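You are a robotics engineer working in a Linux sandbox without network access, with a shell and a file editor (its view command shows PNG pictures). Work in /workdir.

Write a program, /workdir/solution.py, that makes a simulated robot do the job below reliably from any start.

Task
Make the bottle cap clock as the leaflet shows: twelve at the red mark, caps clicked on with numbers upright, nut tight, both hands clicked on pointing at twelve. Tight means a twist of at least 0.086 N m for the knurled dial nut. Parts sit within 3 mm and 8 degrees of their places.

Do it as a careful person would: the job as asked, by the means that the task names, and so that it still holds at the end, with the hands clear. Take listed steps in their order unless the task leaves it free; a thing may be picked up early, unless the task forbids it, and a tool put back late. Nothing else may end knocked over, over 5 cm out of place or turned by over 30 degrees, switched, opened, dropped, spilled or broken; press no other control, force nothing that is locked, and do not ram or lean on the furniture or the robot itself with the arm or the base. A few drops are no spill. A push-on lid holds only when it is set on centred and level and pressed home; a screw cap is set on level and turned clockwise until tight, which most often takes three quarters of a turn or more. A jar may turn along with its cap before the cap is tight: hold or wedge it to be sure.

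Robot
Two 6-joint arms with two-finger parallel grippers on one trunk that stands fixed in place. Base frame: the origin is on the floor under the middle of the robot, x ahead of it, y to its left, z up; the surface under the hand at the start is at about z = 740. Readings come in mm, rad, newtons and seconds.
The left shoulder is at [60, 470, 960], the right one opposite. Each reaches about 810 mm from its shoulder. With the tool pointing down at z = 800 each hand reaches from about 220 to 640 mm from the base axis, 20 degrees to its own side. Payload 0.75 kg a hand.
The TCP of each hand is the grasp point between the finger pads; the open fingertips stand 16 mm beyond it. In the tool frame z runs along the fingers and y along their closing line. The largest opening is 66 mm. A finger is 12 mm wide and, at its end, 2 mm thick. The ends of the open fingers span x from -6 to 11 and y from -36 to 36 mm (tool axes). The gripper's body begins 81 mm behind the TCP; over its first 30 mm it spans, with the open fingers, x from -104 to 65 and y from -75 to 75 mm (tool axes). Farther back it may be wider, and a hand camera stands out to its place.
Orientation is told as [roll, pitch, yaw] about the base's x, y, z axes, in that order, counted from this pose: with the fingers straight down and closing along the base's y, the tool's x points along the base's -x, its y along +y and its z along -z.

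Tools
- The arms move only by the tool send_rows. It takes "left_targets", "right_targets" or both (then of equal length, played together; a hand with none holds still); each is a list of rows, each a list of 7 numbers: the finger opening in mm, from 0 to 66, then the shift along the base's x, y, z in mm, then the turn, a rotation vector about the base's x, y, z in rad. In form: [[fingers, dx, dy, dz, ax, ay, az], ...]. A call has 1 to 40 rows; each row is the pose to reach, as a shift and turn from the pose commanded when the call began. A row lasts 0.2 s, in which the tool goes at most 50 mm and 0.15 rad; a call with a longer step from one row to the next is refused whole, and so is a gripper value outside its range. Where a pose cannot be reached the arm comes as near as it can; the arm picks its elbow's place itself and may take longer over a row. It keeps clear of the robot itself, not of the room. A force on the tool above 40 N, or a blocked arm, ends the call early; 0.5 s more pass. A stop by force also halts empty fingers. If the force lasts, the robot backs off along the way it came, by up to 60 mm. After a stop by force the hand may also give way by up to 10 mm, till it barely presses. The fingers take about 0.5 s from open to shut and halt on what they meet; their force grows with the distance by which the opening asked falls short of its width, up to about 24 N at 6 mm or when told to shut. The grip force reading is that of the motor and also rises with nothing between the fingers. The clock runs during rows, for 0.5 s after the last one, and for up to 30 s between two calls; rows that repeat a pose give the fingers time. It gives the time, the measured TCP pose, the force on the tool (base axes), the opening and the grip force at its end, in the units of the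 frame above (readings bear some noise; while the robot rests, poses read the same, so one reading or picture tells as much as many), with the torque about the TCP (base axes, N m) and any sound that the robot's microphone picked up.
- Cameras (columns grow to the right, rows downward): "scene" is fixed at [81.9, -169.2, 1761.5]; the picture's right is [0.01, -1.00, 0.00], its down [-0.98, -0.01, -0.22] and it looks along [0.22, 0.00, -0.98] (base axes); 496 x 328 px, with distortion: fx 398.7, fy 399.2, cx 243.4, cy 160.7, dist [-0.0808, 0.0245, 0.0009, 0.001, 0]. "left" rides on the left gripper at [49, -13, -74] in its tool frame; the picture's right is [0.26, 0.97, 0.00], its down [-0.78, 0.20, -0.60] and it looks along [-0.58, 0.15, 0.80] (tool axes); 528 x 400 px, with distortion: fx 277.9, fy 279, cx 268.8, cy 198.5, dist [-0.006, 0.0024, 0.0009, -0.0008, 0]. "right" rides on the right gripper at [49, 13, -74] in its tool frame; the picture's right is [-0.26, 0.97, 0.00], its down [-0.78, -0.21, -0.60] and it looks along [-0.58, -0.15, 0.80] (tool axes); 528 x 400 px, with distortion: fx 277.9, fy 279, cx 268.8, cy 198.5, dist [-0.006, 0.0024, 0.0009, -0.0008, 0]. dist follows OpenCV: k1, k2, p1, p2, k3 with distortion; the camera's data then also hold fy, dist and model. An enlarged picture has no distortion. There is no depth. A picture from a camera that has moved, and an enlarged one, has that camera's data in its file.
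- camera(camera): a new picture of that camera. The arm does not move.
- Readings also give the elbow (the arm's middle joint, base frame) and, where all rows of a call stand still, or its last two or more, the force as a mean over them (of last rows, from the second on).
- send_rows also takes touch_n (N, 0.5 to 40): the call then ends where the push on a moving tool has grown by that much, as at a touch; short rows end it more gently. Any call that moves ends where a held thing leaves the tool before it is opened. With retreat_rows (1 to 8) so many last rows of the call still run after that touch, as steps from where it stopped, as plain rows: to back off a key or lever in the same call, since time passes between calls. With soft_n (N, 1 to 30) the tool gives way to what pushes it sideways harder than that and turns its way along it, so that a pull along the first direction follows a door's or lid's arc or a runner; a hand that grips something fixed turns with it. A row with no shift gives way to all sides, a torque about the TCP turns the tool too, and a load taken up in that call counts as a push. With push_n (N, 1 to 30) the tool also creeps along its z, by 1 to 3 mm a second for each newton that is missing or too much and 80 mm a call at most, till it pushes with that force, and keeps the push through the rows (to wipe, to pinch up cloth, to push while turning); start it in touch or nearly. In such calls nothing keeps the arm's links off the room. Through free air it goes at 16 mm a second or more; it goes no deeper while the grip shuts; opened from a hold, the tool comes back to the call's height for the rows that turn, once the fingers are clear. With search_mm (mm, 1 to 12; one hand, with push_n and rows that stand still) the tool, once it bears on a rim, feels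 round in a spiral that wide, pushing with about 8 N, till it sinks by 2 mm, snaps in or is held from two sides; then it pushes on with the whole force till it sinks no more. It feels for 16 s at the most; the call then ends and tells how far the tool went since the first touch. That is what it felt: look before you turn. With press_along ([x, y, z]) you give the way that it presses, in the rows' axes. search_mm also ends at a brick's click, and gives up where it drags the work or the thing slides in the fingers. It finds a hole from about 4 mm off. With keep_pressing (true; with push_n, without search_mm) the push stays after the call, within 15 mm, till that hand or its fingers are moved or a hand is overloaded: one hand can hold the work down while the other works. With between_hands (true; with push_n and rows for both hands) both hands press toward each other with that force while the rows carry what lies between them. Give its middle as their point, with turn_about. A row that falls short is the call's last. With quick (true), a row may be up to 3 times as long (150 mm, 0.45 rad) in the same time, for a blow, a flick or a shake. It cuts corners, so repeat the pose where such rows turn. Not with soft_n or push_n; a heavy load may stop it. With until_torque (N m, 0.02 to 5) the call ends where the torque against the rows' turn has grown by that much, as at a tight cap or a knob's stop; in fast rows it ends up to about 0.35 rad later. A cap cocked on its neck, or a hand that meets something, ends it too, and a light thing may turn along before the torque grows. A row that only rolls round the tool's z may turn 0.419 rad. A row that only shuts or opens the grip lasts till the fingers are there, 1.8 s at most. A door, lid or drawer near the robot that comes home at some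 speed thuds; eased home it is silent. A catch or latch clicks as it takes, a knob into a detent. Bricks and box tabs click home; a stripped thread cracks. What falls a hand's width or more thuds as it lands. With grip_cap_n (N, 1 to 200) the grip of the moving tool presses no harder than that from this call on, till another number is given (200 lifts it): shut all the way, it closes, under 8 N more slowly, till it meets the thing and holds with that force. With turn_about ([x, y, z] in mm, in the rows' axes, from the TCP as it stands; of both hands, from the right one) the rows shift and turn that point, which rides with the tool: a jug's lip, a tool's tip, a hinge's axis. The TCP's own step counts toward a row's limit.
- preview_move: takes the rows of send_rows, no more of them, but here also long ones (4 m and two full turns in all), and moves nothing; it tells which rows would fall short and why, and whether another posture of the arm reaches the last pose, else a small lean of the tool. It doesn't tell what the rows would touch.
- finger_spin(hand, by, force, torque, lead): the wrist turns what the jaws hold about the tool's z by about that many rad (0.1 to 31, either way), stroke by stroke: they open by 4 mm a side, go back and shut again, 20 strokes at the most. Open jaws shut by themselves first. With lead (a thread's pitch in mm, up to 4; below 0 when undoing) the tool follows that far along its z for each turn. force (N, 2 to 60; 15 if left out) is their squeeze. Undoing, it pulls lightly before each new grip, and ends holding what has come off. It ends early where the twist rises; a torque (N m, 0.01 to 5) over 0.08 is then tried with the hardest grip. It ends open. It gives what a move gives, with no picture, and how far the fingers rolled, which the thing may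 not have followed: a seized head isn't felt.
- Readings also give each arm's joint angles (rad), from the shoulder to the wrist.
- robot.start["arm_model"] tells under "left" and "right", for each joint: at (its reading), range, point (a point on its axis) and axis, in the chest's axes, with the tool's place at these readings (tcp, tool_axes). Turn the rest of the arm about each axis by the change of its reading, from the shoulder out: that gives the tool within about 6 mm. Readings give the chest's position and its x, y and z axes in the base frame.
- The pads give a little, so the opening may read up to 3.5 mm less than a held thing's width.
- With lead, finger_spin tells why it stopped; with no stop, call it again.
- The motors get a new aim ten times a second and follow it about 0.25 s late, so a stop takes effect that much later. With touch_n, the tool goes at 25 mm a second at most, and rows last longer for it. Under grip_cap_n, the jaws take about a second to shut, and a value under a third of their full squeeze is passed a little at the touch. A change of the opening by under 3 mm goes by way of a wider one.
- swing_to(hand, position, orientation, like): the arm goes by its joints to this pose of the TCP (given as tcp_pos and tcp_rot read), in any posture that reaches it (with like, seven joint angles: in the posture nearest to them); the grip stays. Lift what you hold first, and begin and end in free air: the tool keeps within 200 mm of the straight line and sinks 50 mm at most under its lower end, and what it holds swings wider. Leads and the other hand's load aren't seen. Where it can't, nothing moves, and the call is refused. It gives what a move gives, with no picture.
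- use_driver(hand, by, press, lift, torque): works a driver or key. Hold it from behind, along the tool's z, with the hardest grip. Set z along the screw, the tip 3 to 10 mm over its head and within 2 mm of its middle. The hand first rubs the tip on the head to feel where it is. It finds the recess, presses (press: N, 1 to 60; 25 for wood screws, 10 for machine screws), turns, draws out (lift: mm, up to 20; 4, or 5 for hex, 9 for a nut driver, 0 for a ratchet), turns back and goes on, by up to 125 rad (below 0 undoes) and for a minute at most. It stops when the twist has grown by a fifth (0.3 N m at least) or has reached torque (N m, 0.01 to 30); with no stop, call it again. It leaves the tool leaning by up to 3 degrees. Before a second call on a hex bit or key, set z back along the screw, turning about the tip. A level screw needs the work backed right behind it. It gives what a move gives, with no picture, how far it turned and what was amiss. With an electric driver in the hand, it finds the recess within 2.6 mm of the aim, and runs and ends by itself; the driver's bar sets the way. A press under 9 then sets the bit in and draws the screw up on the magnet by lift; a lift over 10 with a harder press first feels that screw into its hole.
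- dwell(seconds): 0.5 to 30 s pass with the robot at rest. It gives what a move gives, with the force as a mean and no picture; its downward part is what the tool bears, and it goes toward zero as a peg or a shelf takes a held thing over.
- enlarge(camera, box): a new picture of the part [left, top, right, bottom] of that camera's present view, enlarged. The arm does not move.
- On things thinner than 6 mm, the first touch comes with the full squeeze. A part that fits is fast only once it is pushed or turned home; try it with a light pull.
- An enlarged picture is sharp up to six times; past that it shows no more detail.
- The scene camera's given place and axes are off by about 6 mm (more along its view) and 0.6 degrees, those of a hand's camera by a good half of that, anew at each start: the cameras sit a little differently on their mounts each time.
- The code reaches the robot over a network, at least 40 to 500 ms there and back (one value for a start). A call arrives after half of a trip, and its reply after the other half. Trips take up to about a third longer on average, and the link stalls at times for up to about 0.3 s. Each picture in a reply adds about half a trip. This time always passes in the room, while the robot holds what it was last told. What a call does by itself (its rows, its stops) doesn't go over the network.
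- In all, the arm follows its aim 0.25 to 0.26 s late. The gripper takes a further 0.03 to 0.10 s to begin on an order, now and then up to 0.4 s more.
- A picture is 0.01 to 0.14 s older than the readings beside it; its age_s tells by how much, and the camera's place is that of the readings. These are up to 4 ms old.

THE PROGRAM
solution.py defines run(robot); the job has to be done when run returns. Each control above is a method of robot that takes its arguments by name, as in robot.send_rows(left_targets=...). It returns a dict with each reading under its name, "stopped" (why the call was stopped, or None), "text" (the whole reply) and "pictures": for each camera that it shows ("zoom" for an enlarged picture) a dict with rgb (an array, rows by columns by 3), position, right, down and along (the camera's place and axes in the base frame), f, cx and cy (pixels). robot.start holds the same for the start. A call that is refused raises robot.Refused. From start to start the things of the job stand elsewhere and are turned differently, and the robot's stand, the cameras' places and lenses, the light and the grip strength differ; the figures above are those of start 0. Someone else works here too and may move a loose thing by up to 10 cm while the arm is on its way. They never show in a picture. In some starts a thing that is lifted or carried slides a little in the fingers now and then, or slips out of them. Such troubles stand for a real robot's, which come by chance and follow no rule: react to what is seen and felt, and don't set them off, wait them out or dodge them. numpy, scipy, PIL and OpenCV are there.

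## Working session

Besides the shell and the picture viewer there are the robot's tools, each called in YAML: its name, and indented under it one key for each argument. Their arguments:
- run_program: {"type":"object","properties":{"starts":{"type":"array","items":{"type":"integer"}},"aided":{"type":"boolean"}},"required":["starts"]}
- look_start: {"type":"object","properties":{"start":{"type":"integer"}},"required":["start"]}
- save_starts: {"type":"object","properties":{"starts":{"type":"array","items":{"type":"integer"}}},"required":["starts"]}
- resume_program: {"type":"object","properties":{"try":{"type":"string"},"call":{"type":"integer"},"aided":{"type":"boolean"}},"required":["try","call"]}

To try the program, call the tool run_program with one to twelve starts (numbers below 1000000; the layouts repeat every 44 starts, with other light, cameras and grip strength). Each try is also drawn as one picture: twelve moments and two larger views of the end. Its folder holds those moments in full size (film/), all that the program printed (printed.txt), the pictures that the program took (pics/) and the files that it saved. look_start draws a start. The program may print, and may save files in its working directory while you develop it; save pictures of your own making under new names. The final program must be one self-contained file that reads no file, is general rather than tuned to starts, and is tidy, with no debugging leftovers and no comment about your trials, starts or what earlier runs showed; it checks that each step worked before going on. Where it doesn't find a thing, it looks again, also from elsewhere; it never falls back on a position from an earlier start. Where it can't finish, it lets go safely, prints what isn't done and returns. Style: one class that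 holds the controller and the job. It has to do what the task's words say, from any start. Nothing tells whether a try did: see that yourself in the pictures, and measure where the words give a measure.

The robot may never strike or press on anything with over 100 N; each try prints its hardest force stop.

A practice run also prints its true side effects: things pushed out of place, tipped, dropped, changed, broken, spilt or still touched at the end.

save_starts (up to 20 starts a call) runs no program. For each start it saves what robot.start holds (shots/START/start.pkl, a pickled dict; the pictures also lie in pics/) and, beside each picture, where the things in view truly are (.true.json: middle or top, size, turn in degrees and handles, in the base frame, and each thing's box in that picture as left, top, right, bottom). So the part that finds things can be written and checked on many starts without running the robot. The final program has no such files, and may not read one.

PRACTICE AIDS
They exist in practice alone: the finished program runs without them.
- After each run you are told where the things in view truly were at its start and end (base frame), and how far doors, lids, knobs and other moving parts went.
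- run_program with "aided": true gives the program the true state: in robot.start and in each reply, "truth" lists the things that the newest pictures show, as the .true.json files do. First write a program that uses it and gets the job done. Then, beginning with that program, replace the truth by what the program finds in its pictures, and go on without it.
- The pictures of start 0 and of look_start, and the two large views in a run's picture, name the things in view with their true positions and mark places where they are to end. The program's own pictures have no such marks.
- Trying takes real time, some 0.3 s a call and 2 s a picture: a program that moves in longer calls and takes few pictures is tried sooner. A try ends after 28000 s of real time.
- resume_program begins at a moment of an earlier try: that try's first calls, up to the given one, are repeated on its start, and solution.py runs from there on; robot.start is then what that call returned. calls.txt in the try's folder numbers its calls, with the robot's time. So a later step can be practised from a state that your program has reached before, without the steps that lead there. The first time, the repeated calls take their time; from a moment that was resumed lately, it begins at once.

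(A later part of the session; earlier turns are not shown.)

View /workdir/runs/034_start353/film.png

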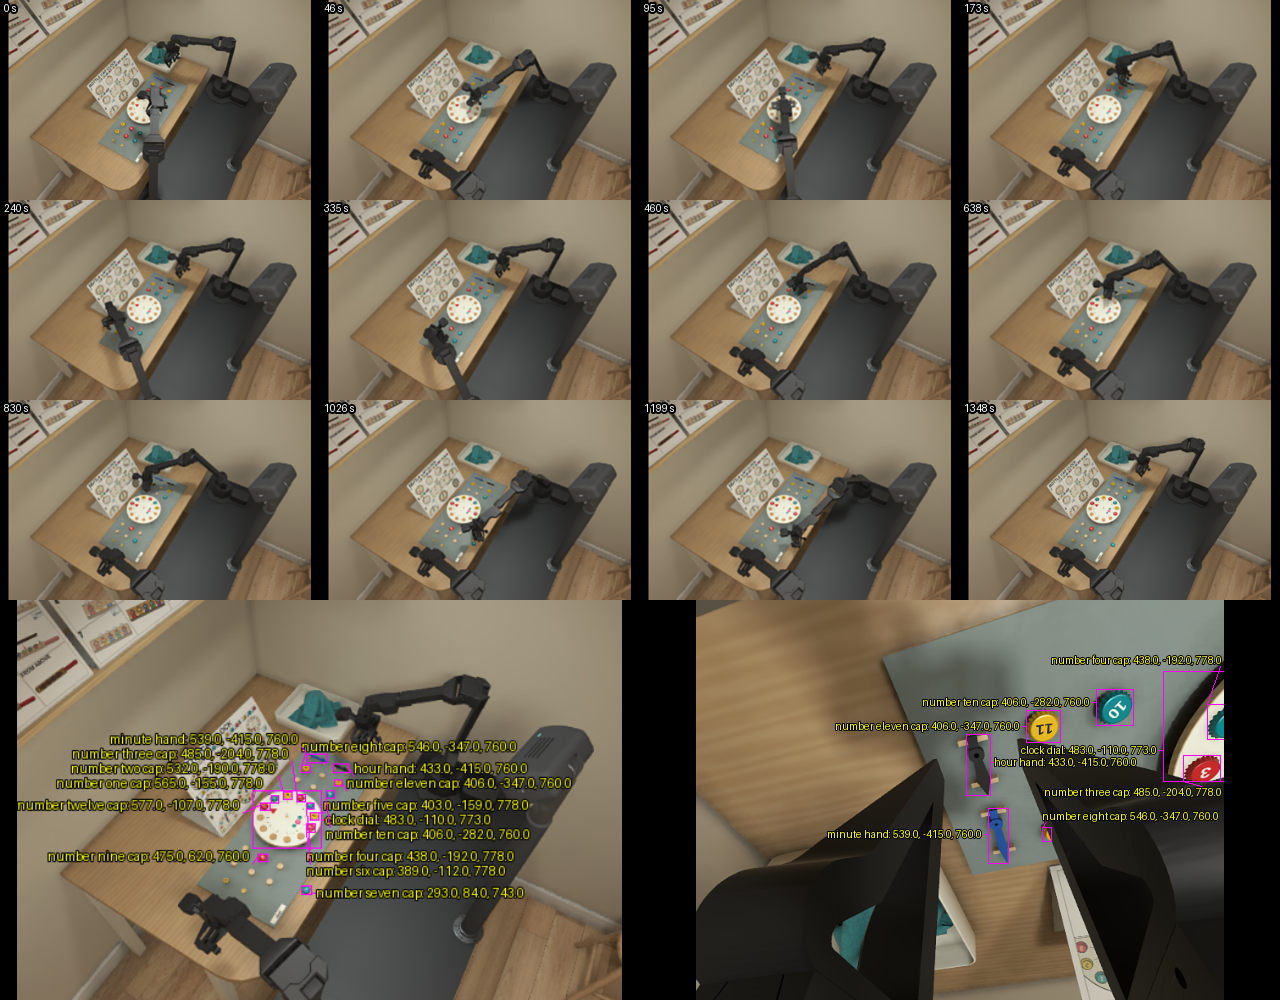

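```bash
cd /workdir && sed -n 1,400p src/60_job.py
```

```text
    # ---- finding the dial and the parts

    def go_to_view(self, place, turn_by=0, arms=None):
        """Takes the arm that is most at ease to where it overlooks a place. None if neither can."""
        views = []
        for arm in arms or self.arms:
            away = place - arm.shoulder
            for lean in (-0.3, -0.1, 0.1, 0.3):
                goal = tool_pose(place, np.arctan2(away[1], away[0]) + turn_by * (lean < 0.2), lean, VIEW_POINT)
                views.append((self.strain(arm, goal), lean + size(away) / 1000, goal, arm))
        strain, _, goal, arm = min(views, key=lambda view: view[0] + view[1])
        if strain > 1:
            return None
        self.travel(arm, goal, opening=None if arm.part else 66)
        return arm

    def find_dial(self, arms=None):
        """Overlooks the dial where it was, or else seeks it all over the table. Gives the arm that has seen it."""
        last = self.dial()[:3, 3]
        spots = [np.array([x, y, last[2]]) for x in (330, 440, 540) for y in (-300, -170, -50, 70, 200)]
        for spot in [last] + sorted(spots, key=lambda spot: size(spot - last)):
            for turn_by in (0, 1):
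                arm = self.go_to_view(spot, turn_by, arms)
                if arm and self.see_dial(arm) is not None:
                    return arm
        raise Setback("the dial is nowhere to be seen")

    def calibrate(self, arm):
        """Learns an arm's errors from pictures of the dial in many postures."""
        before = self.estimate.copy(), self.covariance.copy()
        for least in (6, 5, 4, 3):
            self.estimate, self.covariance = before[0].copy(), before[1].copy()
            arm.sights, fingers_seen, self.dial_known = [], 0, False
            self.find_dial([arm])
            away = (self.dial()[:3, 3] - arm.shoulder) * [1, 1, 0]
            heading = np.arctan2(away[1], away[0])
            for turn_by, lean, back, height in ((0, 0, 30, 90), (-1.3, 0, 20, 80), (1.3, 0, 20, 80), (0, 0.5, 50, 70),
                                                (0.6, 0.5, 40, 60), (-0.6, 0.5, 40, 60), (2.2 * arm.side, 0, 40, 70),
                                                (0, -0.2, 70, 70), (0, 0.2, 0, 60), (0, 0, 30, 45)):
                goals = [tool_pose(self.dial()[:3, 3] - away / size(away) * (back + more) + UP * height,
                                   heading + turn_by, lean, TIP) for more in range(0, 180, 20)]
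                goal = next((goal for goal in goals if self.strain(arm, goal) < 1), None)
                if goal is not None:
                    self.travel(arm, goal, opening=40)
                    if turn_by == 0 and lean == 0 or not fingers_seen:
                        fingers_seen += self.learn_from_fingers(arm)
                    self.see_dial(arm)
            misfits = [size(self.dial_misfit(arm, *sight)[:3]) for sight in arm.sights]
            debug('calibrated', arm.name, fingers_seen, np.round(misfits, 1), self.estimate[DIAL])
            if fingers_seen and len(misfits) >= least and sorted(misfits)[-2] < 2:
                arm.calibrated, arm.sights = True, []
                return
        raise Setback(f"the {arm.name} arm's pictures of the dial do not agree")

    def survey(self, parts, near=None):
        """Looks over the table, near a place first, until it has seen these parts. Each time from another side."""
        middle, turns = self.dial()[:3, 3], np.roll([0, 1.2, -1.2], -self.surveys)
        self.surveys += 1
        views = [(middle + [x, y, POST_TOP], turns[0]) for xs in ((-5, -75), (60, -130))
                 for y in (240, -230, -310, 320, 130, -130, 0) for x in xs]
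        if near is not None:
            views.sort(key=lambda view: size(view[0][:2] - near[:2]))
            views[:0] = [(np.array([*near[:2], middle[2]]), angle) for angle in turns]
        for spot, angle in views:
            if arm := self.go_to_view(spot, angle):
                self.identify(arm, spot)
                debug('survey', arm.name, spot, [part.name for part in parts if part.pose is None])
            if all(part.pose is not None for part in parts):
                return

    def identify(self, arm, spot):
        """Enlarges whatever looks like a missing part in the hand's picture, and notes the parts it finds."""
        view = self.look(arm)
        debug(None, view=view, arm=arm)
        camera, dial = self.camera(arm, view), self.dial()[:3, 3]
        missing = [part for part in self.parts if not part.done and part.pose is None]
        for (kind, colour), one in {(part.kind, part.colour): part for part in missing}.items():
            alike = [part for part in self.parts if not part.done and (part.kind, part.colour) == (kind, colour)]
            least = LIKENESS[kind] - 0.12 * (one.lost_at is not None)
            for on_dial in (False, True):
                level = pose([*spot[:2], dial[2] + (one.height if on_dial else POST_TOP)])
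                for frame in spot_part(view, one, invert(camera) @ level, 170, 8, least):
                    guess = camera @ frame
                    past_rim = size(guess[:2, 3] - dial[:2]) - DIAL_RADIUS
                    if (past_rim < 5 if on_dial else past_rim > -15) and any(
                            part.pose is None for part in alike) and not self.is_taken(guess, colour):
                        self.read_part(arm, alike, guess)

    def is_taken(self, guess, colour):
        """Whether a part of this colour is known to lie at a place."""
        places = [self.place_of(part) for part in self.parts if part.colour == colour and (part.hour or not part.done)]
        return any(size(place[:2, 3] - guess[:2, 3]) < 12 for place in places if place is not None)

    def place_of(self, part):
        return self.dial() @ part.seat if part.done else part.pose

    def read_part(self, arm, alike, guess):
        """Tells from an enlarged picture which of some like parts lies at a place, if any.

        One that went missing may lie aslant or overturned.
        """
        part = alike[0]
        view = self.look(arm, apply(guess, hull_of(part)), 14 if part.kind == "hand" else 7)
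        camera = self.camera(arm, view)
        frame, reach, turned, ways = invert(camera) @ guess, 6, np.pi, [np.eye(4)]
        lost = [part for part in alike if part.pose is None and part.lost_at is not None]
        if part.kind == "hand":
            middle = hull_of(part)[:, 0].max() - 20
            reach, turned, ways = 16, 0.15, [np.eye(4), pose([middle, 0, 0], about_z(np.pi))]
            ways += [way @ FLIP for way in ways if lost]
        rounds = [(alike, ways), (lost, [way @ tilt for way in ways for tilt in TILTS])]
        if part.hour:
            rounds.append((lost, [way @ tilt @ FLIP for way in ways for tilt in [np.eye(4)] + TILTS]))
        for parts, ways in rounds:
            spreads = [(3, 5, 0.1 if part.hour or part.lost_at is not None else 0.005) for part in parts]
            fits = [(fit, part) for part, spread in zip(parts, spreads) for way in ways
                    if (fit := seek_part(view, part, frame @ way, reach, turned, spread))
                    and MAT - 10 < (camera @ fit.frame)[2, 3] - self.dial()[2, 3] < 35]
            if fits:
                fit, part = max(fits, key=lambda entry: entry[0].share)
                self.note(part, camera @ fit.frame, camera[:3, 3])
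                debug('found', part.name, part.pose[:3, 3], lean_of(part.pose), view=view, arm=arm, part=part, fit=fit, expected=guess)
                return
        debug(None, view=view, arm=arm, part=part, expected=guess)

    def note(self, part, seen, eye=None):
        """Notes where a part lies. Off its stand it is taken to rest on the dial or the mat if it nearly does.

        `eye` is the camera's place if it was seen from afar, which leaves its distance unsure.
        """
        side = upper_side(seen)
        top = seen @ side
        if lean_of(top) < 0.1:
            top = pose(top[:3, 3], about_z(yaw_of(top)))
        if part.lost_at is not None:
            floor, things = self.floor_under(part, top), self.obstacles(part)
            room = top[2, 3] - part.height * top[2, 2] - part.radius * size(top[2, :2]) - floor
            ray = UP if eye is None else (eye - top[:3, 3]) / (eye - top[:3, 3])[2]
            resting = pose(-room * ray) @ top
            gaps = gaps_between(cylinders_of(part, resting, part.radius), things[things[:, 3] > floor + 1])
            if -10 < room < (10 if eye is not None and gaps.min(initial=0) > -2 else 3):
                top = resting
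        part.pose = top @ side
        if part.stand is None and part.lost_at is None:
            part.stand = part.pose

    def lose(self, part, near):
        part.pose, part.lost_at, part.fell = None, near, True

    def floor_under(self, part, where):
        """The height of the surface under a place, of those that are wider than a part."""
        things = self.obstacles(part)
        under = ((np.linalg.norm(things[:, :2] - where[:2, 3], axis=1) < things[:, 2])
                 & (things[:, 2] > part.radius + 2) & (things[:, 3] < where[2, 3] + 5))
        return things[under, 3].max(initial=self.dial()[2, 3] + MAT)

    def see_part(self, arm, part, expected, reach, turned, spread):
        """A part's pose from an enlarged picture of where it is expected, or None.

        The two sides of a clock hand look nearly alike; one that has fallen may show the other.
        """
        view = self.look(arm, apply(expected, hull_of(part)), reach + 2)
        camera = self.camera(arm, view)
        frame = invert(camera) @ expected
        fit = fit_part(view, part, frame, spread)
        if fit is None or fit.share < 0.75:
            other = seek_part(view, part, frame, reach + 3, turned, (spread[0], 2 * spread[1], min(4 * spread[2], 0.2)))
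            fit = other if fit is None or other and other.share > fit.share + 0.05 else fit
        if part.kind == "hand" and part.fell and expected is part.pose:
            other = seek_part(view, part, frame @ FLIP, reach + 3, turned, (2, 2, 0.1))
            debug('  sides', fit and fit.share, other and other.share)
            fit = other if fit is None or other and other.share > fit.share + 0.04 else fit
        debug(None, view=view, arm=arm, part=part, fit=fit, expected=expected)
        return fit and camera @ fit.frame

    # ---- choosing grips

    def obstacles(self, but):
        """What stands on the table, as upright cylinders: x, y, radius and top."""
        x, y, z = self.dial()[:3, 3]
        mat = z + MAT if but.pose is None else min(z + MAT, but.pose[2, 3] - but.height)
        things = [(x, y, 1000, mat), (x, y, DIAL_RADIUS, z), (x, y, 4, z + 9), (x, y, 1.7, z + 21.5)]
        for part in self.parts:
            if part.hour and part is not but:
                things.append((*apply(self.dial(), peg_place(part.hour))[:2], PEG_RADIUS, z + PEG_HEIGHT))
            if part is not but and self.place_of(part) is not None:
                things.extend(cylinders_of(part, self.place_of(part), part.radius))
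            if part.stand is not None:
                things.extend(stand_of(part))
        return np.array(things)

    def crowding(self, arm, tool, opening, things):
        """How hard a tool pose is: under 1 if the arm reaches it and nothing is in the way."""
        strain = max(self.strain(arm, tool), self.strain(arm, raised(tool, 25)))
        if strain >= 1:
            return strain
        points = apply(tool, gripper_points(opening, self.mount(arm)))
        things = things[things[:, 3] > points[:, 2].min() + 1.5]
        gaps = np.maximum(np.linalg.norm(points[:, None, :2] - things[:, :2], axis=2) - things[:, 2],
                          points[:, 2:] - things[:, 3])
        return max(strain, (5 - gaps.min(initial=5)) / 4)

    def grip_depth(self, part):
        """How far down the fingertips take a part as it lies, and whether they then touch what it lies on."""
        top = part.pose @ upper_side(part.pose)
        room = max(top[2, 3] - self.floor_under(part, top) - 8 * lean_of(top), part.height)
        depth = 4.5 if is_overturned(part.pose) else part.depth
        return min(depth, room), room < min(depth, part.height) + 1

    def fit_fingers(self, arm, part, grip, things):
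        """The crowding and the opening of the fingers round a part as it lies. Less play counts as harder."""
        for play in PLAYS:
            opening = width_at(part, grip) + play
            crowding = self.crowding(arm, part.pose @ grip, opening, things)
            if crowding < 1:
                return crowding + (play < PLAYS[0]), opening
        return np.inf, opening

    def grips(self, part, most_lean, anywhere):
        """The ways to take a part as it lies, each with a cost. Only with `anywhere` also by a clock hand's blade."""
        side, depth = upper_side(part.pose), self.grip_depth(part)[0]
        ways = [(0, 0, heading) for heading in np.arange(24) * np.pi / 12]
        if part.kind == "hand":
            ways = [(2 * abs(skew), 0, end + skew) for end in (0, np.pi) for skew in np.arange(-3, 4) * 0.15]
            ways += [(0.5 + 0.01 * abs(along - 25), along, end)
                     for end in (0, np.pi) for along in part.widths if along and anywhere]
        depths = [depth] + [depth - 1.7] * int(depth > 4.2 and lean_of(part.pose @ side) > 0.05)
        return [(cost + 1.5 * abs(lean) + 0.4 * (depth - deep), heading,
                 side @ pose([along, 0, 0]) @ grip_for(deep, heading, lean))
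                for lean in LEANS if lean <= most_lean for cost, along, heading in ways for deep in depths]

    def plan(self, part, targets, most_lean=0.6, anywhere=False):
        """The easiest arm, grip and target for carrying a part. None if there is none.

        `targets` are pairs of a cost and a pose, the cheapest first.
        """
        things, yaw, best = self.obstacles(part), yaw_of(part.pose @ upper_side(part.pose)), (np.inf, None)
        for (base, heading, grip), arm in product(self.grips(part, most_lean, anywhere), self.arms):
            base += 0.05 * abs(wrap(yaw + heading + 0.5 * arm.side))
            if base + targets[0][0] >= best[0]:
                continue
            at_pick, opening = self.fit_fingers(arm, part, grip, things)[0], width_at(part, grip) + PLAYS[0]
            for cost, target in targets:
                if base + cost + at_pick >= best[0]:
                    break
                there = self.crowding(arm, raised(target @ grip, part.heights[-1]), opening, things)
                if there < 1 and base + cost + max(at_pick, there) < best[0]:
                    best = base + cost + max(at_pick, there), (arm, grip, target)
        return best[1]

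    def plan_press(self, part):
        """The easiest arm and tool pose for pressing on a part's top. None if there is none."""
        things, presses = self.obstacles(part), []
        for lean, arm, heading in product(LEANS[:-1], self.arms, np.arange(24) * np.pi / 12):
            goal = part.pose @ grip_for(0, heading, lean)
            crowding = self.crowding(arm, goal, PRESS_OPENING, things)
            if crowding < 1:
                roll = wrap(yaw_of(part.pose) + heading + 0.5 * arm.side)
                presses.append((crowding + 1.5 * abs(lean) + 0.05 * abs(roll), (arm, goal)))
        return min(presses, key=lambda press: press[0], default=(0, None))[1]

    def lay_cost(self, where):
        """How unhandy a pose on the dial is: turned from twelve, or far from one of the arms."""
        far = max(size(where[:2, 3] - arm.shoulder[:2]) for arm in self.arms)
        return 3 * abs(wrap(yaw_of(where) - yaw_of(self.dial()))) + far / 30

    def has_room(self, part, where, things):
        """Whether a pose lies flat on the dial's face, with room for the fingers round the part's middle."""
        dial, body = self.dial(), cylinders_of(part, where, part.radius)
        gaps = gaps_between(body, things[things[:, 3] > dial[2, 3] + 1]).min(1)
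        return (abs(body[0, 3] - dial[2, 3] - part.height) < 2 and size(body[0, :2] - dial[:2, 3]) < PEG_RING
                and gaps[0] > 13 and gaps.min() > 3)

    def room_on_dial(self, part):
        """Poses in which a part can lie on the dial's face, each with its cost, the cheapest first."""
        things = self.obstacles(part)
        rings = (0.48, 0.36, 0.6) if part.kind == "hand" else (0.48,)
        angles = (0, 0.4, -0.4, 0.8, -0.8, 1.3, -1.3, 2, -2, 2.6, -2.6, np.pi)
        places = [self.dial() @ pose(peg_place(hour) * ring + part.height * UP, about_z(angle))
                  for ring, hour, angle in product(rings, range(2, 11), angles)]
        return sorted(((self.lay_cost(place), place) for place in places if self.has_room(part, place, things)),
                      key=lambda entry: entry[0])

    def free_place(self, arm, part, grip):
        """Where an arm can lay a part on the dial's face, with a grip from the side that is to be up. Or None."""
        things, opening = self.obstacles(part), width_at(part, grip) + PLAYS[0]
        return next((room for _, room in self.room_on_dial(part)
                     if self.crowding(arm, raised(room @ grip, 4), opening, things) < 0.8), None)

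    def plan_meeting(self, part, giver, first, taker):
        """The pose in which one hand holds a part out with a first grip, and the other's grip. Or None.

        The other takes it crosswise, or at the far end of a blade, and has to be able to lay it down.
        """
        def unease(arm, tool):
            q = self.joints_for(arm, tool)
            return np.inf if q is None else max(abs(q[3]) / 2.9, abs(q[5]) / 2.7, 0.4 / max(q[4], 0.01), q[4] / 2.1,
                                                q[1] / 1.15)

        along = max(part.widths, key=lambda along: abs(along - apply(first, TIP)[0]))
        heading = np.arctan2(first[1, 1], first[0, 1]) if along == 0 else 0
        meetings = []
        for lean, side in product((0.35, 0.55), (0, np.pi)):
            grip = pose([along, 0, 0]) @ grip_for(8.4, heading + side, lean)
            if self.free_place(taker, part, grip) is not None:
                places = [pose(MEETING, turn([-taker.side * tilt, 0, 0]) @ about_z(roll))
                          for tilt, roll in product((1.1, 1.3, 1.5), np.arange(12) * np.pi / 6)]
                meetings += [(max(unease(giver, place @ first), unease(taker, place @ grip), 0.55 + 0.6 * lean),
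                              place, grip) for place in places]
        worst, place, grip = min(meetings, key=lambda meeting: meeting[0], default=(np.inf, None, None))
        debug('  meeting', worst)
        return (place, grip) if worst < 1 else None

    # ---- handling a part

    def approach(self, arm, part, grip, opening):
        """Brings the fingers round a part that lies at its pose, looking at it on the way."""
        self.travel(arm, drawn_back(part.pose, grip, 22), opening=max(width_at(part, grip) + 21, 40))
        for height, reach in ((22, 8), (0, 2)):
            tilted = lean_of(part.pose @ upper_side(part.pose)) > 0.05
            seen = self.see_part(arm, part, part.pose, reach, 0.3, (2, 3 if height else 1, 0.1 if tilted else 0.02))
            if seen is None and height:
                self.lose(part, part.pose[:3, 3])
                raise Setback(f"the {part.name} is not where it was")
            if seen is not None:
                debug('  seen', height, seen[:3, 3] - part.pose[:3, 3], lean_of(seen))
                tilt = lean_of(invert(part.pose) @ seen)
                self.note(part, seen)
                if tilt > 0.2:
                    raise Setback(f"the {part.name} has tipped")
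            self.close_in(arm, part.pose, grip, opening if height else None, 1.2 if self.grip_depth(part)[1] else -0.2)
        debug('  at grip', self.gap(arm, part.pose @ grip, TIP))

    def close_in(self, arm, where, grip, opening, short):
        """Brings the tool to just short of a grip: from afar if an opening is given, else the last little way."""
        goal, axes = drawn_back(where, grip, short), where[:3, :3]
        if opening:
            self.glide(arm, drawn_back(where, grip, 10), opening=opening)
            self.settle(arm, drawn_back(where, grip, 10), TIP, 1.5, 2, axes)
            self.glide(arm, goal, speed=30)
        self.settle(arm, goal, TIP, *((1.5, 1.5) if opening else (0.7, 0.7)), axes)

    def grasp(self, arm, part, where, down=0):
        """Shuts the fingers on a part that has a pose between them."""
        held = invert(self.tool(arm)) @ where
        self.set_fingers(arm, 0, down)
        debug('  width', arm.width)
        if not (-2.2 if part.hour else -3.6) < arm.width - width_at(part, invert(held)) < 1.5:
            raise Setback(f"the fingers did not close well on the {part.name}")
        arm.part, arm.held = part, held

    def pick(self, arm, part, grip):
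        """Takes a part from where it lies. If it lies flat, the fingertips go right down to the surface."""
        things = self.obstacles(part)
        opening = self.fit_fingers(arm, part, grip, things)[1] + 0.5
        roomy = self.crowding(arm, part.pose @ grip, opening + 15, things) < 1
        self.approach(arm, part, grip, opening + 7 * roomy)
        flat = self.grip_depth(part)[1]
        for _ in range(4 * flat):
            before = self.tool(arm)
            self.bear_down(arm, part.pose @ grip, TIP, 4)
            if self.gap(arm, before, TIP)[2] > -0.5:
                break
        if flat: debug('  touch', self.gap(arm, part.pose @ grip, TIP))
        try:
            self.grasp(arm, part, part.pose, 4 * flat)
        except Setback:
            if flat and is_round(part) and arm.width < part.height:
                self.tip_over(arm, part)
            raise
        arm.taken_from, part.pose, part.presses = part.pose, None, 0

    def tip_over(self, arm, part):
        """Lays a disc flat again that the fingers may have set on its edge."""
        self.set_fingers(arm, part.height + 6)
        over = raised(self.tool(arm), part.radius + 1)
        self.glide(arm, over, over @ pose([0, 10, 0]), speed=25, free=False)

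    def see_held(self, arm):
        """Measures anew how the part lies between the fingers. False if it cannot be made out."""
        spread = (1.5, 1, 0.05) if arm.part.hour else (1.5, 0.3, 0.02)
        seen = self.see_part(arm, arm.part, self.tool(arm) @ arm.held, 3, 0.4, spread)
        debug('  held', arm.width, seen is not None, seen is not None and (invert(self.tool(arm) @ arm.held) @ seen)[:3, 3], seen is not None and turn_vector((invert(self.tool(arm) @ arm.held) @ seen)[:3, :3]) * 57.3)
        if seen is not None:
            arm.held = invert(self.tool(arm)) @ seen
        return seen is not None

    def line_up(self, arm, target):
        """Brings the held part just over a pose in the dial's frame. Gives the tool's pose for setting it there."""
        part = arm.part
        for _ in range(4):
            goal, seen = self.dial() @ target @ invert(arm.held), False
            if self.crowding(arm, raised(goal, part.heights[-1]), 2 * part.radius + 7, self.obstacles(part)) > 1.3:
                raise Setback(f"the {part.name} cannot be brought to its place with this grip")
            self.travel(arm, raised(goal, part.heights[0] + 9))
            for across, upward in ((1.5, 1.5), (0.6 if part.hour else 0.3, 1.2)):
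                dial = self.see_dial(arm)
                if dial is None or size(self.gap(arm, dial @ target @ invert(arm.held), TIP)[:2]) > 10:
                    self.find_dial([arm])
                    break
```

```bash
cd /workdir && cat mont.py; ls runs/034_start353/pics/*.png | sed 's/.*\///' | sort -n | tail -110 | tr '\n' ' '; cat mk.sh; ls dev
```

```text
import cv2,glob,sys,numpy as np
def mont(fs,cols,out='v/a.png',w=496,label=True):
    ims=[]
    for f in fs:
        i=cv2.imread(f) if isinstance(f,str) else f.copy()
        i=cv2.resize(i,(w,int(i.shape[0]*w/i.shape[1])),interpolation=cv2.INTER_AREA if w<i.shape[1] else cv2.INTER_CUBIC)
        if label and isinstance(f,str): cv2.putText(i,f.split('/')[-1][:-4],(3,12),0,.4,(0,255,0),1)
        ims.append(i)
    h=max(i.shape[0] for i in ims)
    ims=[np.pad(i,((0,h-i.shape[0]),(0,0),(0,0))) for i in ims]
    while len(ims)%cols: ims.append(np.zeros_like(ims[0]))
    cv2.imwrite(out,np.vstack([np.hstack(ims[r:r+cols]) for r in range(0,len(ims),cols)]))
if __name__=='__main__':
    cols=int(sys.argv[1]); w=int(sys.argv[2]); mont(sys.argv[3:],cols,w=w)
583_right.png 584_zoom.png 597_right.png 598_zoom.png 602_zoom.png 605_zoom.png 616_left.png 618_zoom.png 630_zoom.png 633_zoom.png 639_right.png 640_zoom.png 643_right.png 644_zoom.png 651_right.png 652_zoom.png 663_right.png 664_zoom.png 667_zoom.png 670_zoom.png 681_right.png 682_zoom.png 686_right.png 687_zoom.png 696_right.png 698_zoom.png 710_zoom.png 713_zoom.png 720_right.png 721_zoom.png 724_right.png 725_zoom.png 732_right.png 733_zoom.png 743_right.png 744_zoom.png 749_zoom.png 752_zoom.png 763_right.png 766_left.png 767_zoom.png 768_zoom.png 769_zoom.png 770_zoom.png 773_left.png 774_zoom.png 775_zoom.png 776_zoom.png 777_zoom.png 779_left.png 780_zoom.png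 781_zoom.png 782_zoom.png 784_left.png 785_zoom.png 786_zoom.png 787_zoom.png 789_left.png 790_zoom.png 791_zoom.png 792_zoom.png 794_left.png 795_zoom.png 796_zoom.png 798_left.png 799_zoom.png 800_zoom.png 801_zoom.png 802_zoom.png 803_zoom.png 804_zoom.png 807_zoom.png 811_zoom.png 823_right.png 825_zoom.png 830_zoom.png 840_right.png 842_zoom.png 853_zoom.png 856_zoom.png 872_right.png 874_zoom.png 878_zoom.png 895_right.png 898_zoom.png 901_zoom.png 915_right.png 917_zoom.png 921_zoom.png 930_right.png 932_zoom.png 941_zoom.png 951_right.png 953_zoom.png 956_zoom.png 964_right.png 966_zoom.png 970_zoom.png 978_right.png 980_zoom.png 984_zoom.png 995_right.png 997_zoom.png 1001_zoom.png 1008_right.png 1010_zoom.png 1014_zoom.png 1022_right.png 1024_zoom.png 1028_zoom.png #!/bin/bash
cd /workdir; cat src/[0-9]*.py "$@" > solution.py; python3 -c "import solution"
a1.py
a2.py
a3.py
a4.py
a5.py
a6.py
a7.py
a8.py
b1.py
b10.py
b11.py
b2.py
b3.py
b4.py
b5.py
b6.py
b7.py
b8.py
b9.py
base.py
cal.pkl
cal345.pkl
capfit.pkl
chaos.py
ctl.py
dbg.py
digits.txt
e1.py
e2.py
e3.py
e4.py
e5.py
e6.py
e7.py
e8.py
e9.py
flat.py
full.py
g1.py
g1s.py
geo.py
glyph.pkl
grips.py
n1.py
n2.py
n3.py
nutlib.py
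show.py
t1.py
t10.py
t11.py
t12.py
t13.py
t14.py
t15.py
t16.py
t17.py
t18.py
t19.py
t2.py
t20.py
t21.py
t22.py
t23.py
t24.py
t25.py
t26.py
t3.py
t4.py
t5.py
t6.py
t7.py
t8.py
t9.py
tip.py
vis.py
```

```bash
cd /workdir && P=runs/034_start353/pics; python mont.py 6 300 $(for n in 667 670 681 682 686 687 696 698 710 713 720 721 743 744 749 752 763 766 807 811 823 825 830 840 842 853 856 872 874 878 895 898 901 915 917 921; do ls $P/${n}_*.png; done) && sed -n 400,570p src/60_job.py
```

```text
                    break
                debug('  dial', dial[:3, 3] - self.dial()[:3, 3])
                seen |= self.see_held(arm)
                goal, point = dial @ target @ invert(arm.held), apply(arm.held, -UP * part.height)
                debug('  strain', self.strain(arm, goal), self.joints_for(arm, goal))
                if self.strain(arm, goal) > 1.35:
                    raise Setback(f"the {part.name} has shifted in the fingers")
                self.settle(arm, raised(goal, part.heights[0] + 2.5), point, across, upward)
            else:
                debug('  hover', self.gap(arm, goal, point))
                if not seen:
                    raise Setback(f"the {part.name} lies askew between the fingers")
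                return goal, point
        raise Setback("the dial cannot be made out from close by")

    def sink(self, arm, goal, point, enough, feel=False):
        """Lowers the tool lightly until it is `enough` over a pose or meets something. Gives the height left.

        With `feel` it seeks a way on where it is held up.
        """
        height, misses = self.gap(arm, goal, point)[2], 0
        while height > enough and misses <= (3 if feel else 1):
            if misses and feel:
                self.bear_down(arm, goal, point, 2, 0.6 * misses)
            self.glide(arm, raised(goal, max(self.gap(arm, goal, point)[2] - 4, -1.5)), speed=15, free=False)
            before, height = height, self.gap(arm, goal, point)[2]
            misses = misses + 1 if height > before - 0.7 else 0
            debug('   down', self.gap(arm, goal, point))
        return height

    def bear_down(self, arm, goal, point, force, radius=0):
        """Bears down lightly while the wrist alone brings a point of the tool over its goal, or rubs it round there."""
        angles = np.arange(21 if radius else 4) * np.pi / 4
        radii = radius * np.minimum(1, np.minimum(angles, angles[-1] - angles) / 2)
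        shifts = np.c_[radii * np.cos(angles), radii * np.sin(angles)] - self.gap(arm, goal, point)[:2]
        steps = np.zeros((len(angles), 6))
        steps[:, 3:5] = np.linalg.solve(jacobian(arm, arm.q, point)[:2, 3:5], shifts.T).T
        lead = np.clip(np.diff(steps, axis=0, prepend=0) / 0.001, -1, 1) + [0, 1, 0, 0, 0, 0]
        self.send(arm, self.aim(arm, arm.q) + self.load(arm, -force * UP, point) + steps + lead * arm.band)
        debug('   felt', radius, self.gap(arm, goal, point))

    def push(self, arm, part, goal, point, forces):
        """Presses down over a tool pose with ever more force, until the part is heard to click."""
        for force in forces:
            if part.clicked:
                return
            q = self.joints_for(arm, raised(goal, self.gap(arm, goal, point)[2]))
            self.send(arm, [self.aim(arm, arm.q if q is None else q) + self.load(arm, -UP * force, point)] * 3)
            debug('   push', force, self.gap(arm, goal, point))

    def let_go(self, arm):
        """Opens the fingers without pulling at what they hold, and draws them up."""
        part, arm.part = arm.part, None
        part.pose, part.lost_at = self.tool(arm) @ arm.held, apply(self.tool(arm), TIP)
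        self.set_fingers(arm, width_at(part, invert(arm.held)) + 8, 2.5)
        self.glide(arm, raised(self.tool(arm), 24), speed=60, free=False)

    def set_down(self, arm, where):
        """Lays the held part on whatever is at a pose."""
        part = arm.part
        self.travel(arm, raised(where @ invert(arm.held), 12))
        self.see_held(arm)
        goal, point = where @ invert(arm.held), apply(arm.held, -UP * part.height / 2)
        self.settle(arm, raised(goal, 6), point, 1, 1.5)
        self.sink(arm, goal, point, 0.5)
        self.let_go(arm)
        self.note(part, pose([*part.pose[:2, 3], where[2, 3]], part.pose[:3, :3]))

    def lay_aside(self, arm):
        """Lays the held part back where it came from, but a cap or what has fallen rather on the dial's face."""
        part, place = arm.part, arm.taken_from
        if part.hour or part.fell:
            with suppress(Setback):
                self.find_dial([arm])
                side = FLIP if arm.held[2, 2] > 0 else np.eye(4)
                room = self.free_place(arm, part, side @ invert(arm.held))
                place = place if room is None else room @ side
        if self.holds(arm):
            self.set_down(arm, place)

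    def put_on(self, arm, target):
        """Sets the held part onto its peg or the shaft. A clock hand is pushed home before it is let go."""
        part = arm.part
        for _ in range(3):
            goal, point = self.line_up(arm, target)
            part.clicked = False
            if self.sink(arm, goal, point, part.heights[-1], feel=not part.hour) < part.heights[1]:
                break
        else:
            raise Setback(f"the {part.name} does not go on")
        if part.kind == "hand":
            self.push(arm, part, goal, point, (5, 9, 13))
        self.let_go(arm)

    def press_home(self, part):
        """Presses on a part's top with the fingertips. Gives the arm."""
        plan = self.plan_press(part)
        if plan is None:
            self.bring_dial([part], urgent=True)
            raise Setback(f"no finger reaches the {part.name}")
        arm, goal = plan
        point = apply(invert(goal), part.pose[:3, 3])
        self.travel(arm, raised(goal, 14), opening=PRESS_OPENING)
        self.settle(arm, raised(goal, 9 if part.name == "hour hand" else 4), point, 0.7, 1.5)
        self.sink(arm, goal, point, 0.5)
        self.push(arm, part, goal, point, (8, 14, 20, 26))
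        part.presses += 1
        self.glide(arm, raised(goal, 24), speed=60, free=False)
        self.set_fingers(arm, 44)
        return arm

    def misplacement(self, arm, part):
        """Sees where a part lies, and gives its pose relative to its seat. None if it is not near there."""
        height = part.pose[2, 3] - (self.dial() @ part.seat)[2, 3] if part.kind == "nut" else 0
        for turn_by in (0.5, -0.5, None):
            dial = self.see_dial(arm)
            if dial is not None:
                seen = self.see_part(arm, part, raised(dial @ part.seat, height), 4, 0.4, (2, 2, 0.04))
                if seen is not None:
                    error = invert(dial @ part.seat) @ seen
                    part.pose = self.dial() @ part.seat @ error
                    debug('  result', error[:3, 3], turn_vector(error[:3, :3]) * 57.3, part.clicked)
                    return error
            if turn_by is not None:
                arm = self.go_to_view((self.dial() @ part.seat)[:3, 3] - 25 * UP, turn_by) or arm
        self.dial_known = False
        self.lose(part, (self.dial() @ part.seat)[:3, 3])
        return None

    def turn_over(self, part):
        """One hand takes an overturned part and holds it out to the other, which lays it down the right way up."""
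        plan = self.plan(part, [(0, raised(part.pose, 30))], anywhere=True)
        meeting = None
        if plan is not None:
            giver, first, _ = plan
            taker = next(arm for arm in self.arms if arm is not giver)
            meeting = self.plan_meeting(part, giver, first, taker)
        if meeting is None:
            self.bring_dial([part], urgent=True)
            raise Setback(f"the hands cannot turn the {part.name} over")
        where, grip = meeting
        debug('turn over', part.name, giver.name)
        self.pick(giver, part, first)
        self.rise(giver)
        self.see_held(giver)
        self.glide(giver, raised(self.tool(giver), 70), where @ invert(giver.held))
        self.settle(giver, where @ invert(giver.held), TIP, 3, 3)
        taker.parked, where = False, self.tool(giver) @ giver.held
        self.glide(taker, drawn_back(where, grip, 110), opening=56)
        for back, reach, spread in ((50, 20, (3, 6, 0.06)), (22, 8, (2, 3, 0.04)), (0, 3, (2, 1, 0.02))):
            if back:
                self.glide(taker, drawn_back(where, grip, back), speed=80)
            else:
                self.close_in(taker, where, grip, width_at(part, grip) + (11 if part.hour else 18), 0)
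            seen = self.see_part(taker, part, where, reach, np.pi if part.hour and back == 50 else 0.3, spread)
            debug('  off', seen is not None and (self.tool(giver) @ giver.held)[:3, 3] - seen[:3, 3])
            if seen is not None:
                grip = pose(rotation=about_z(-yaw_of(invert(where) @ seen) * (part.kind != "hand"))) @ grip
                where = seen
        self.close_in(taker, where, grip, None, 0)
        self.grasp(taker, part, where)
        taker.taken_from, giver.part = giver.taken_from @ FLIP, None
        self.back_off(giver)
        self.lay_aside(taker)

    def back_off(self, arm):
        """Opens an empty hand and draws it out from whatever is between its fingers."""
        self.set_fingers(arm, max(arm.width + 10, 30))
        if size(self.tool(arm)[:3, 3] - MEETING) < 75:
            self.glide(arm, self.tool(arm) @ pose(-70 * UP), speed=60)
        self.rise(arm)
```

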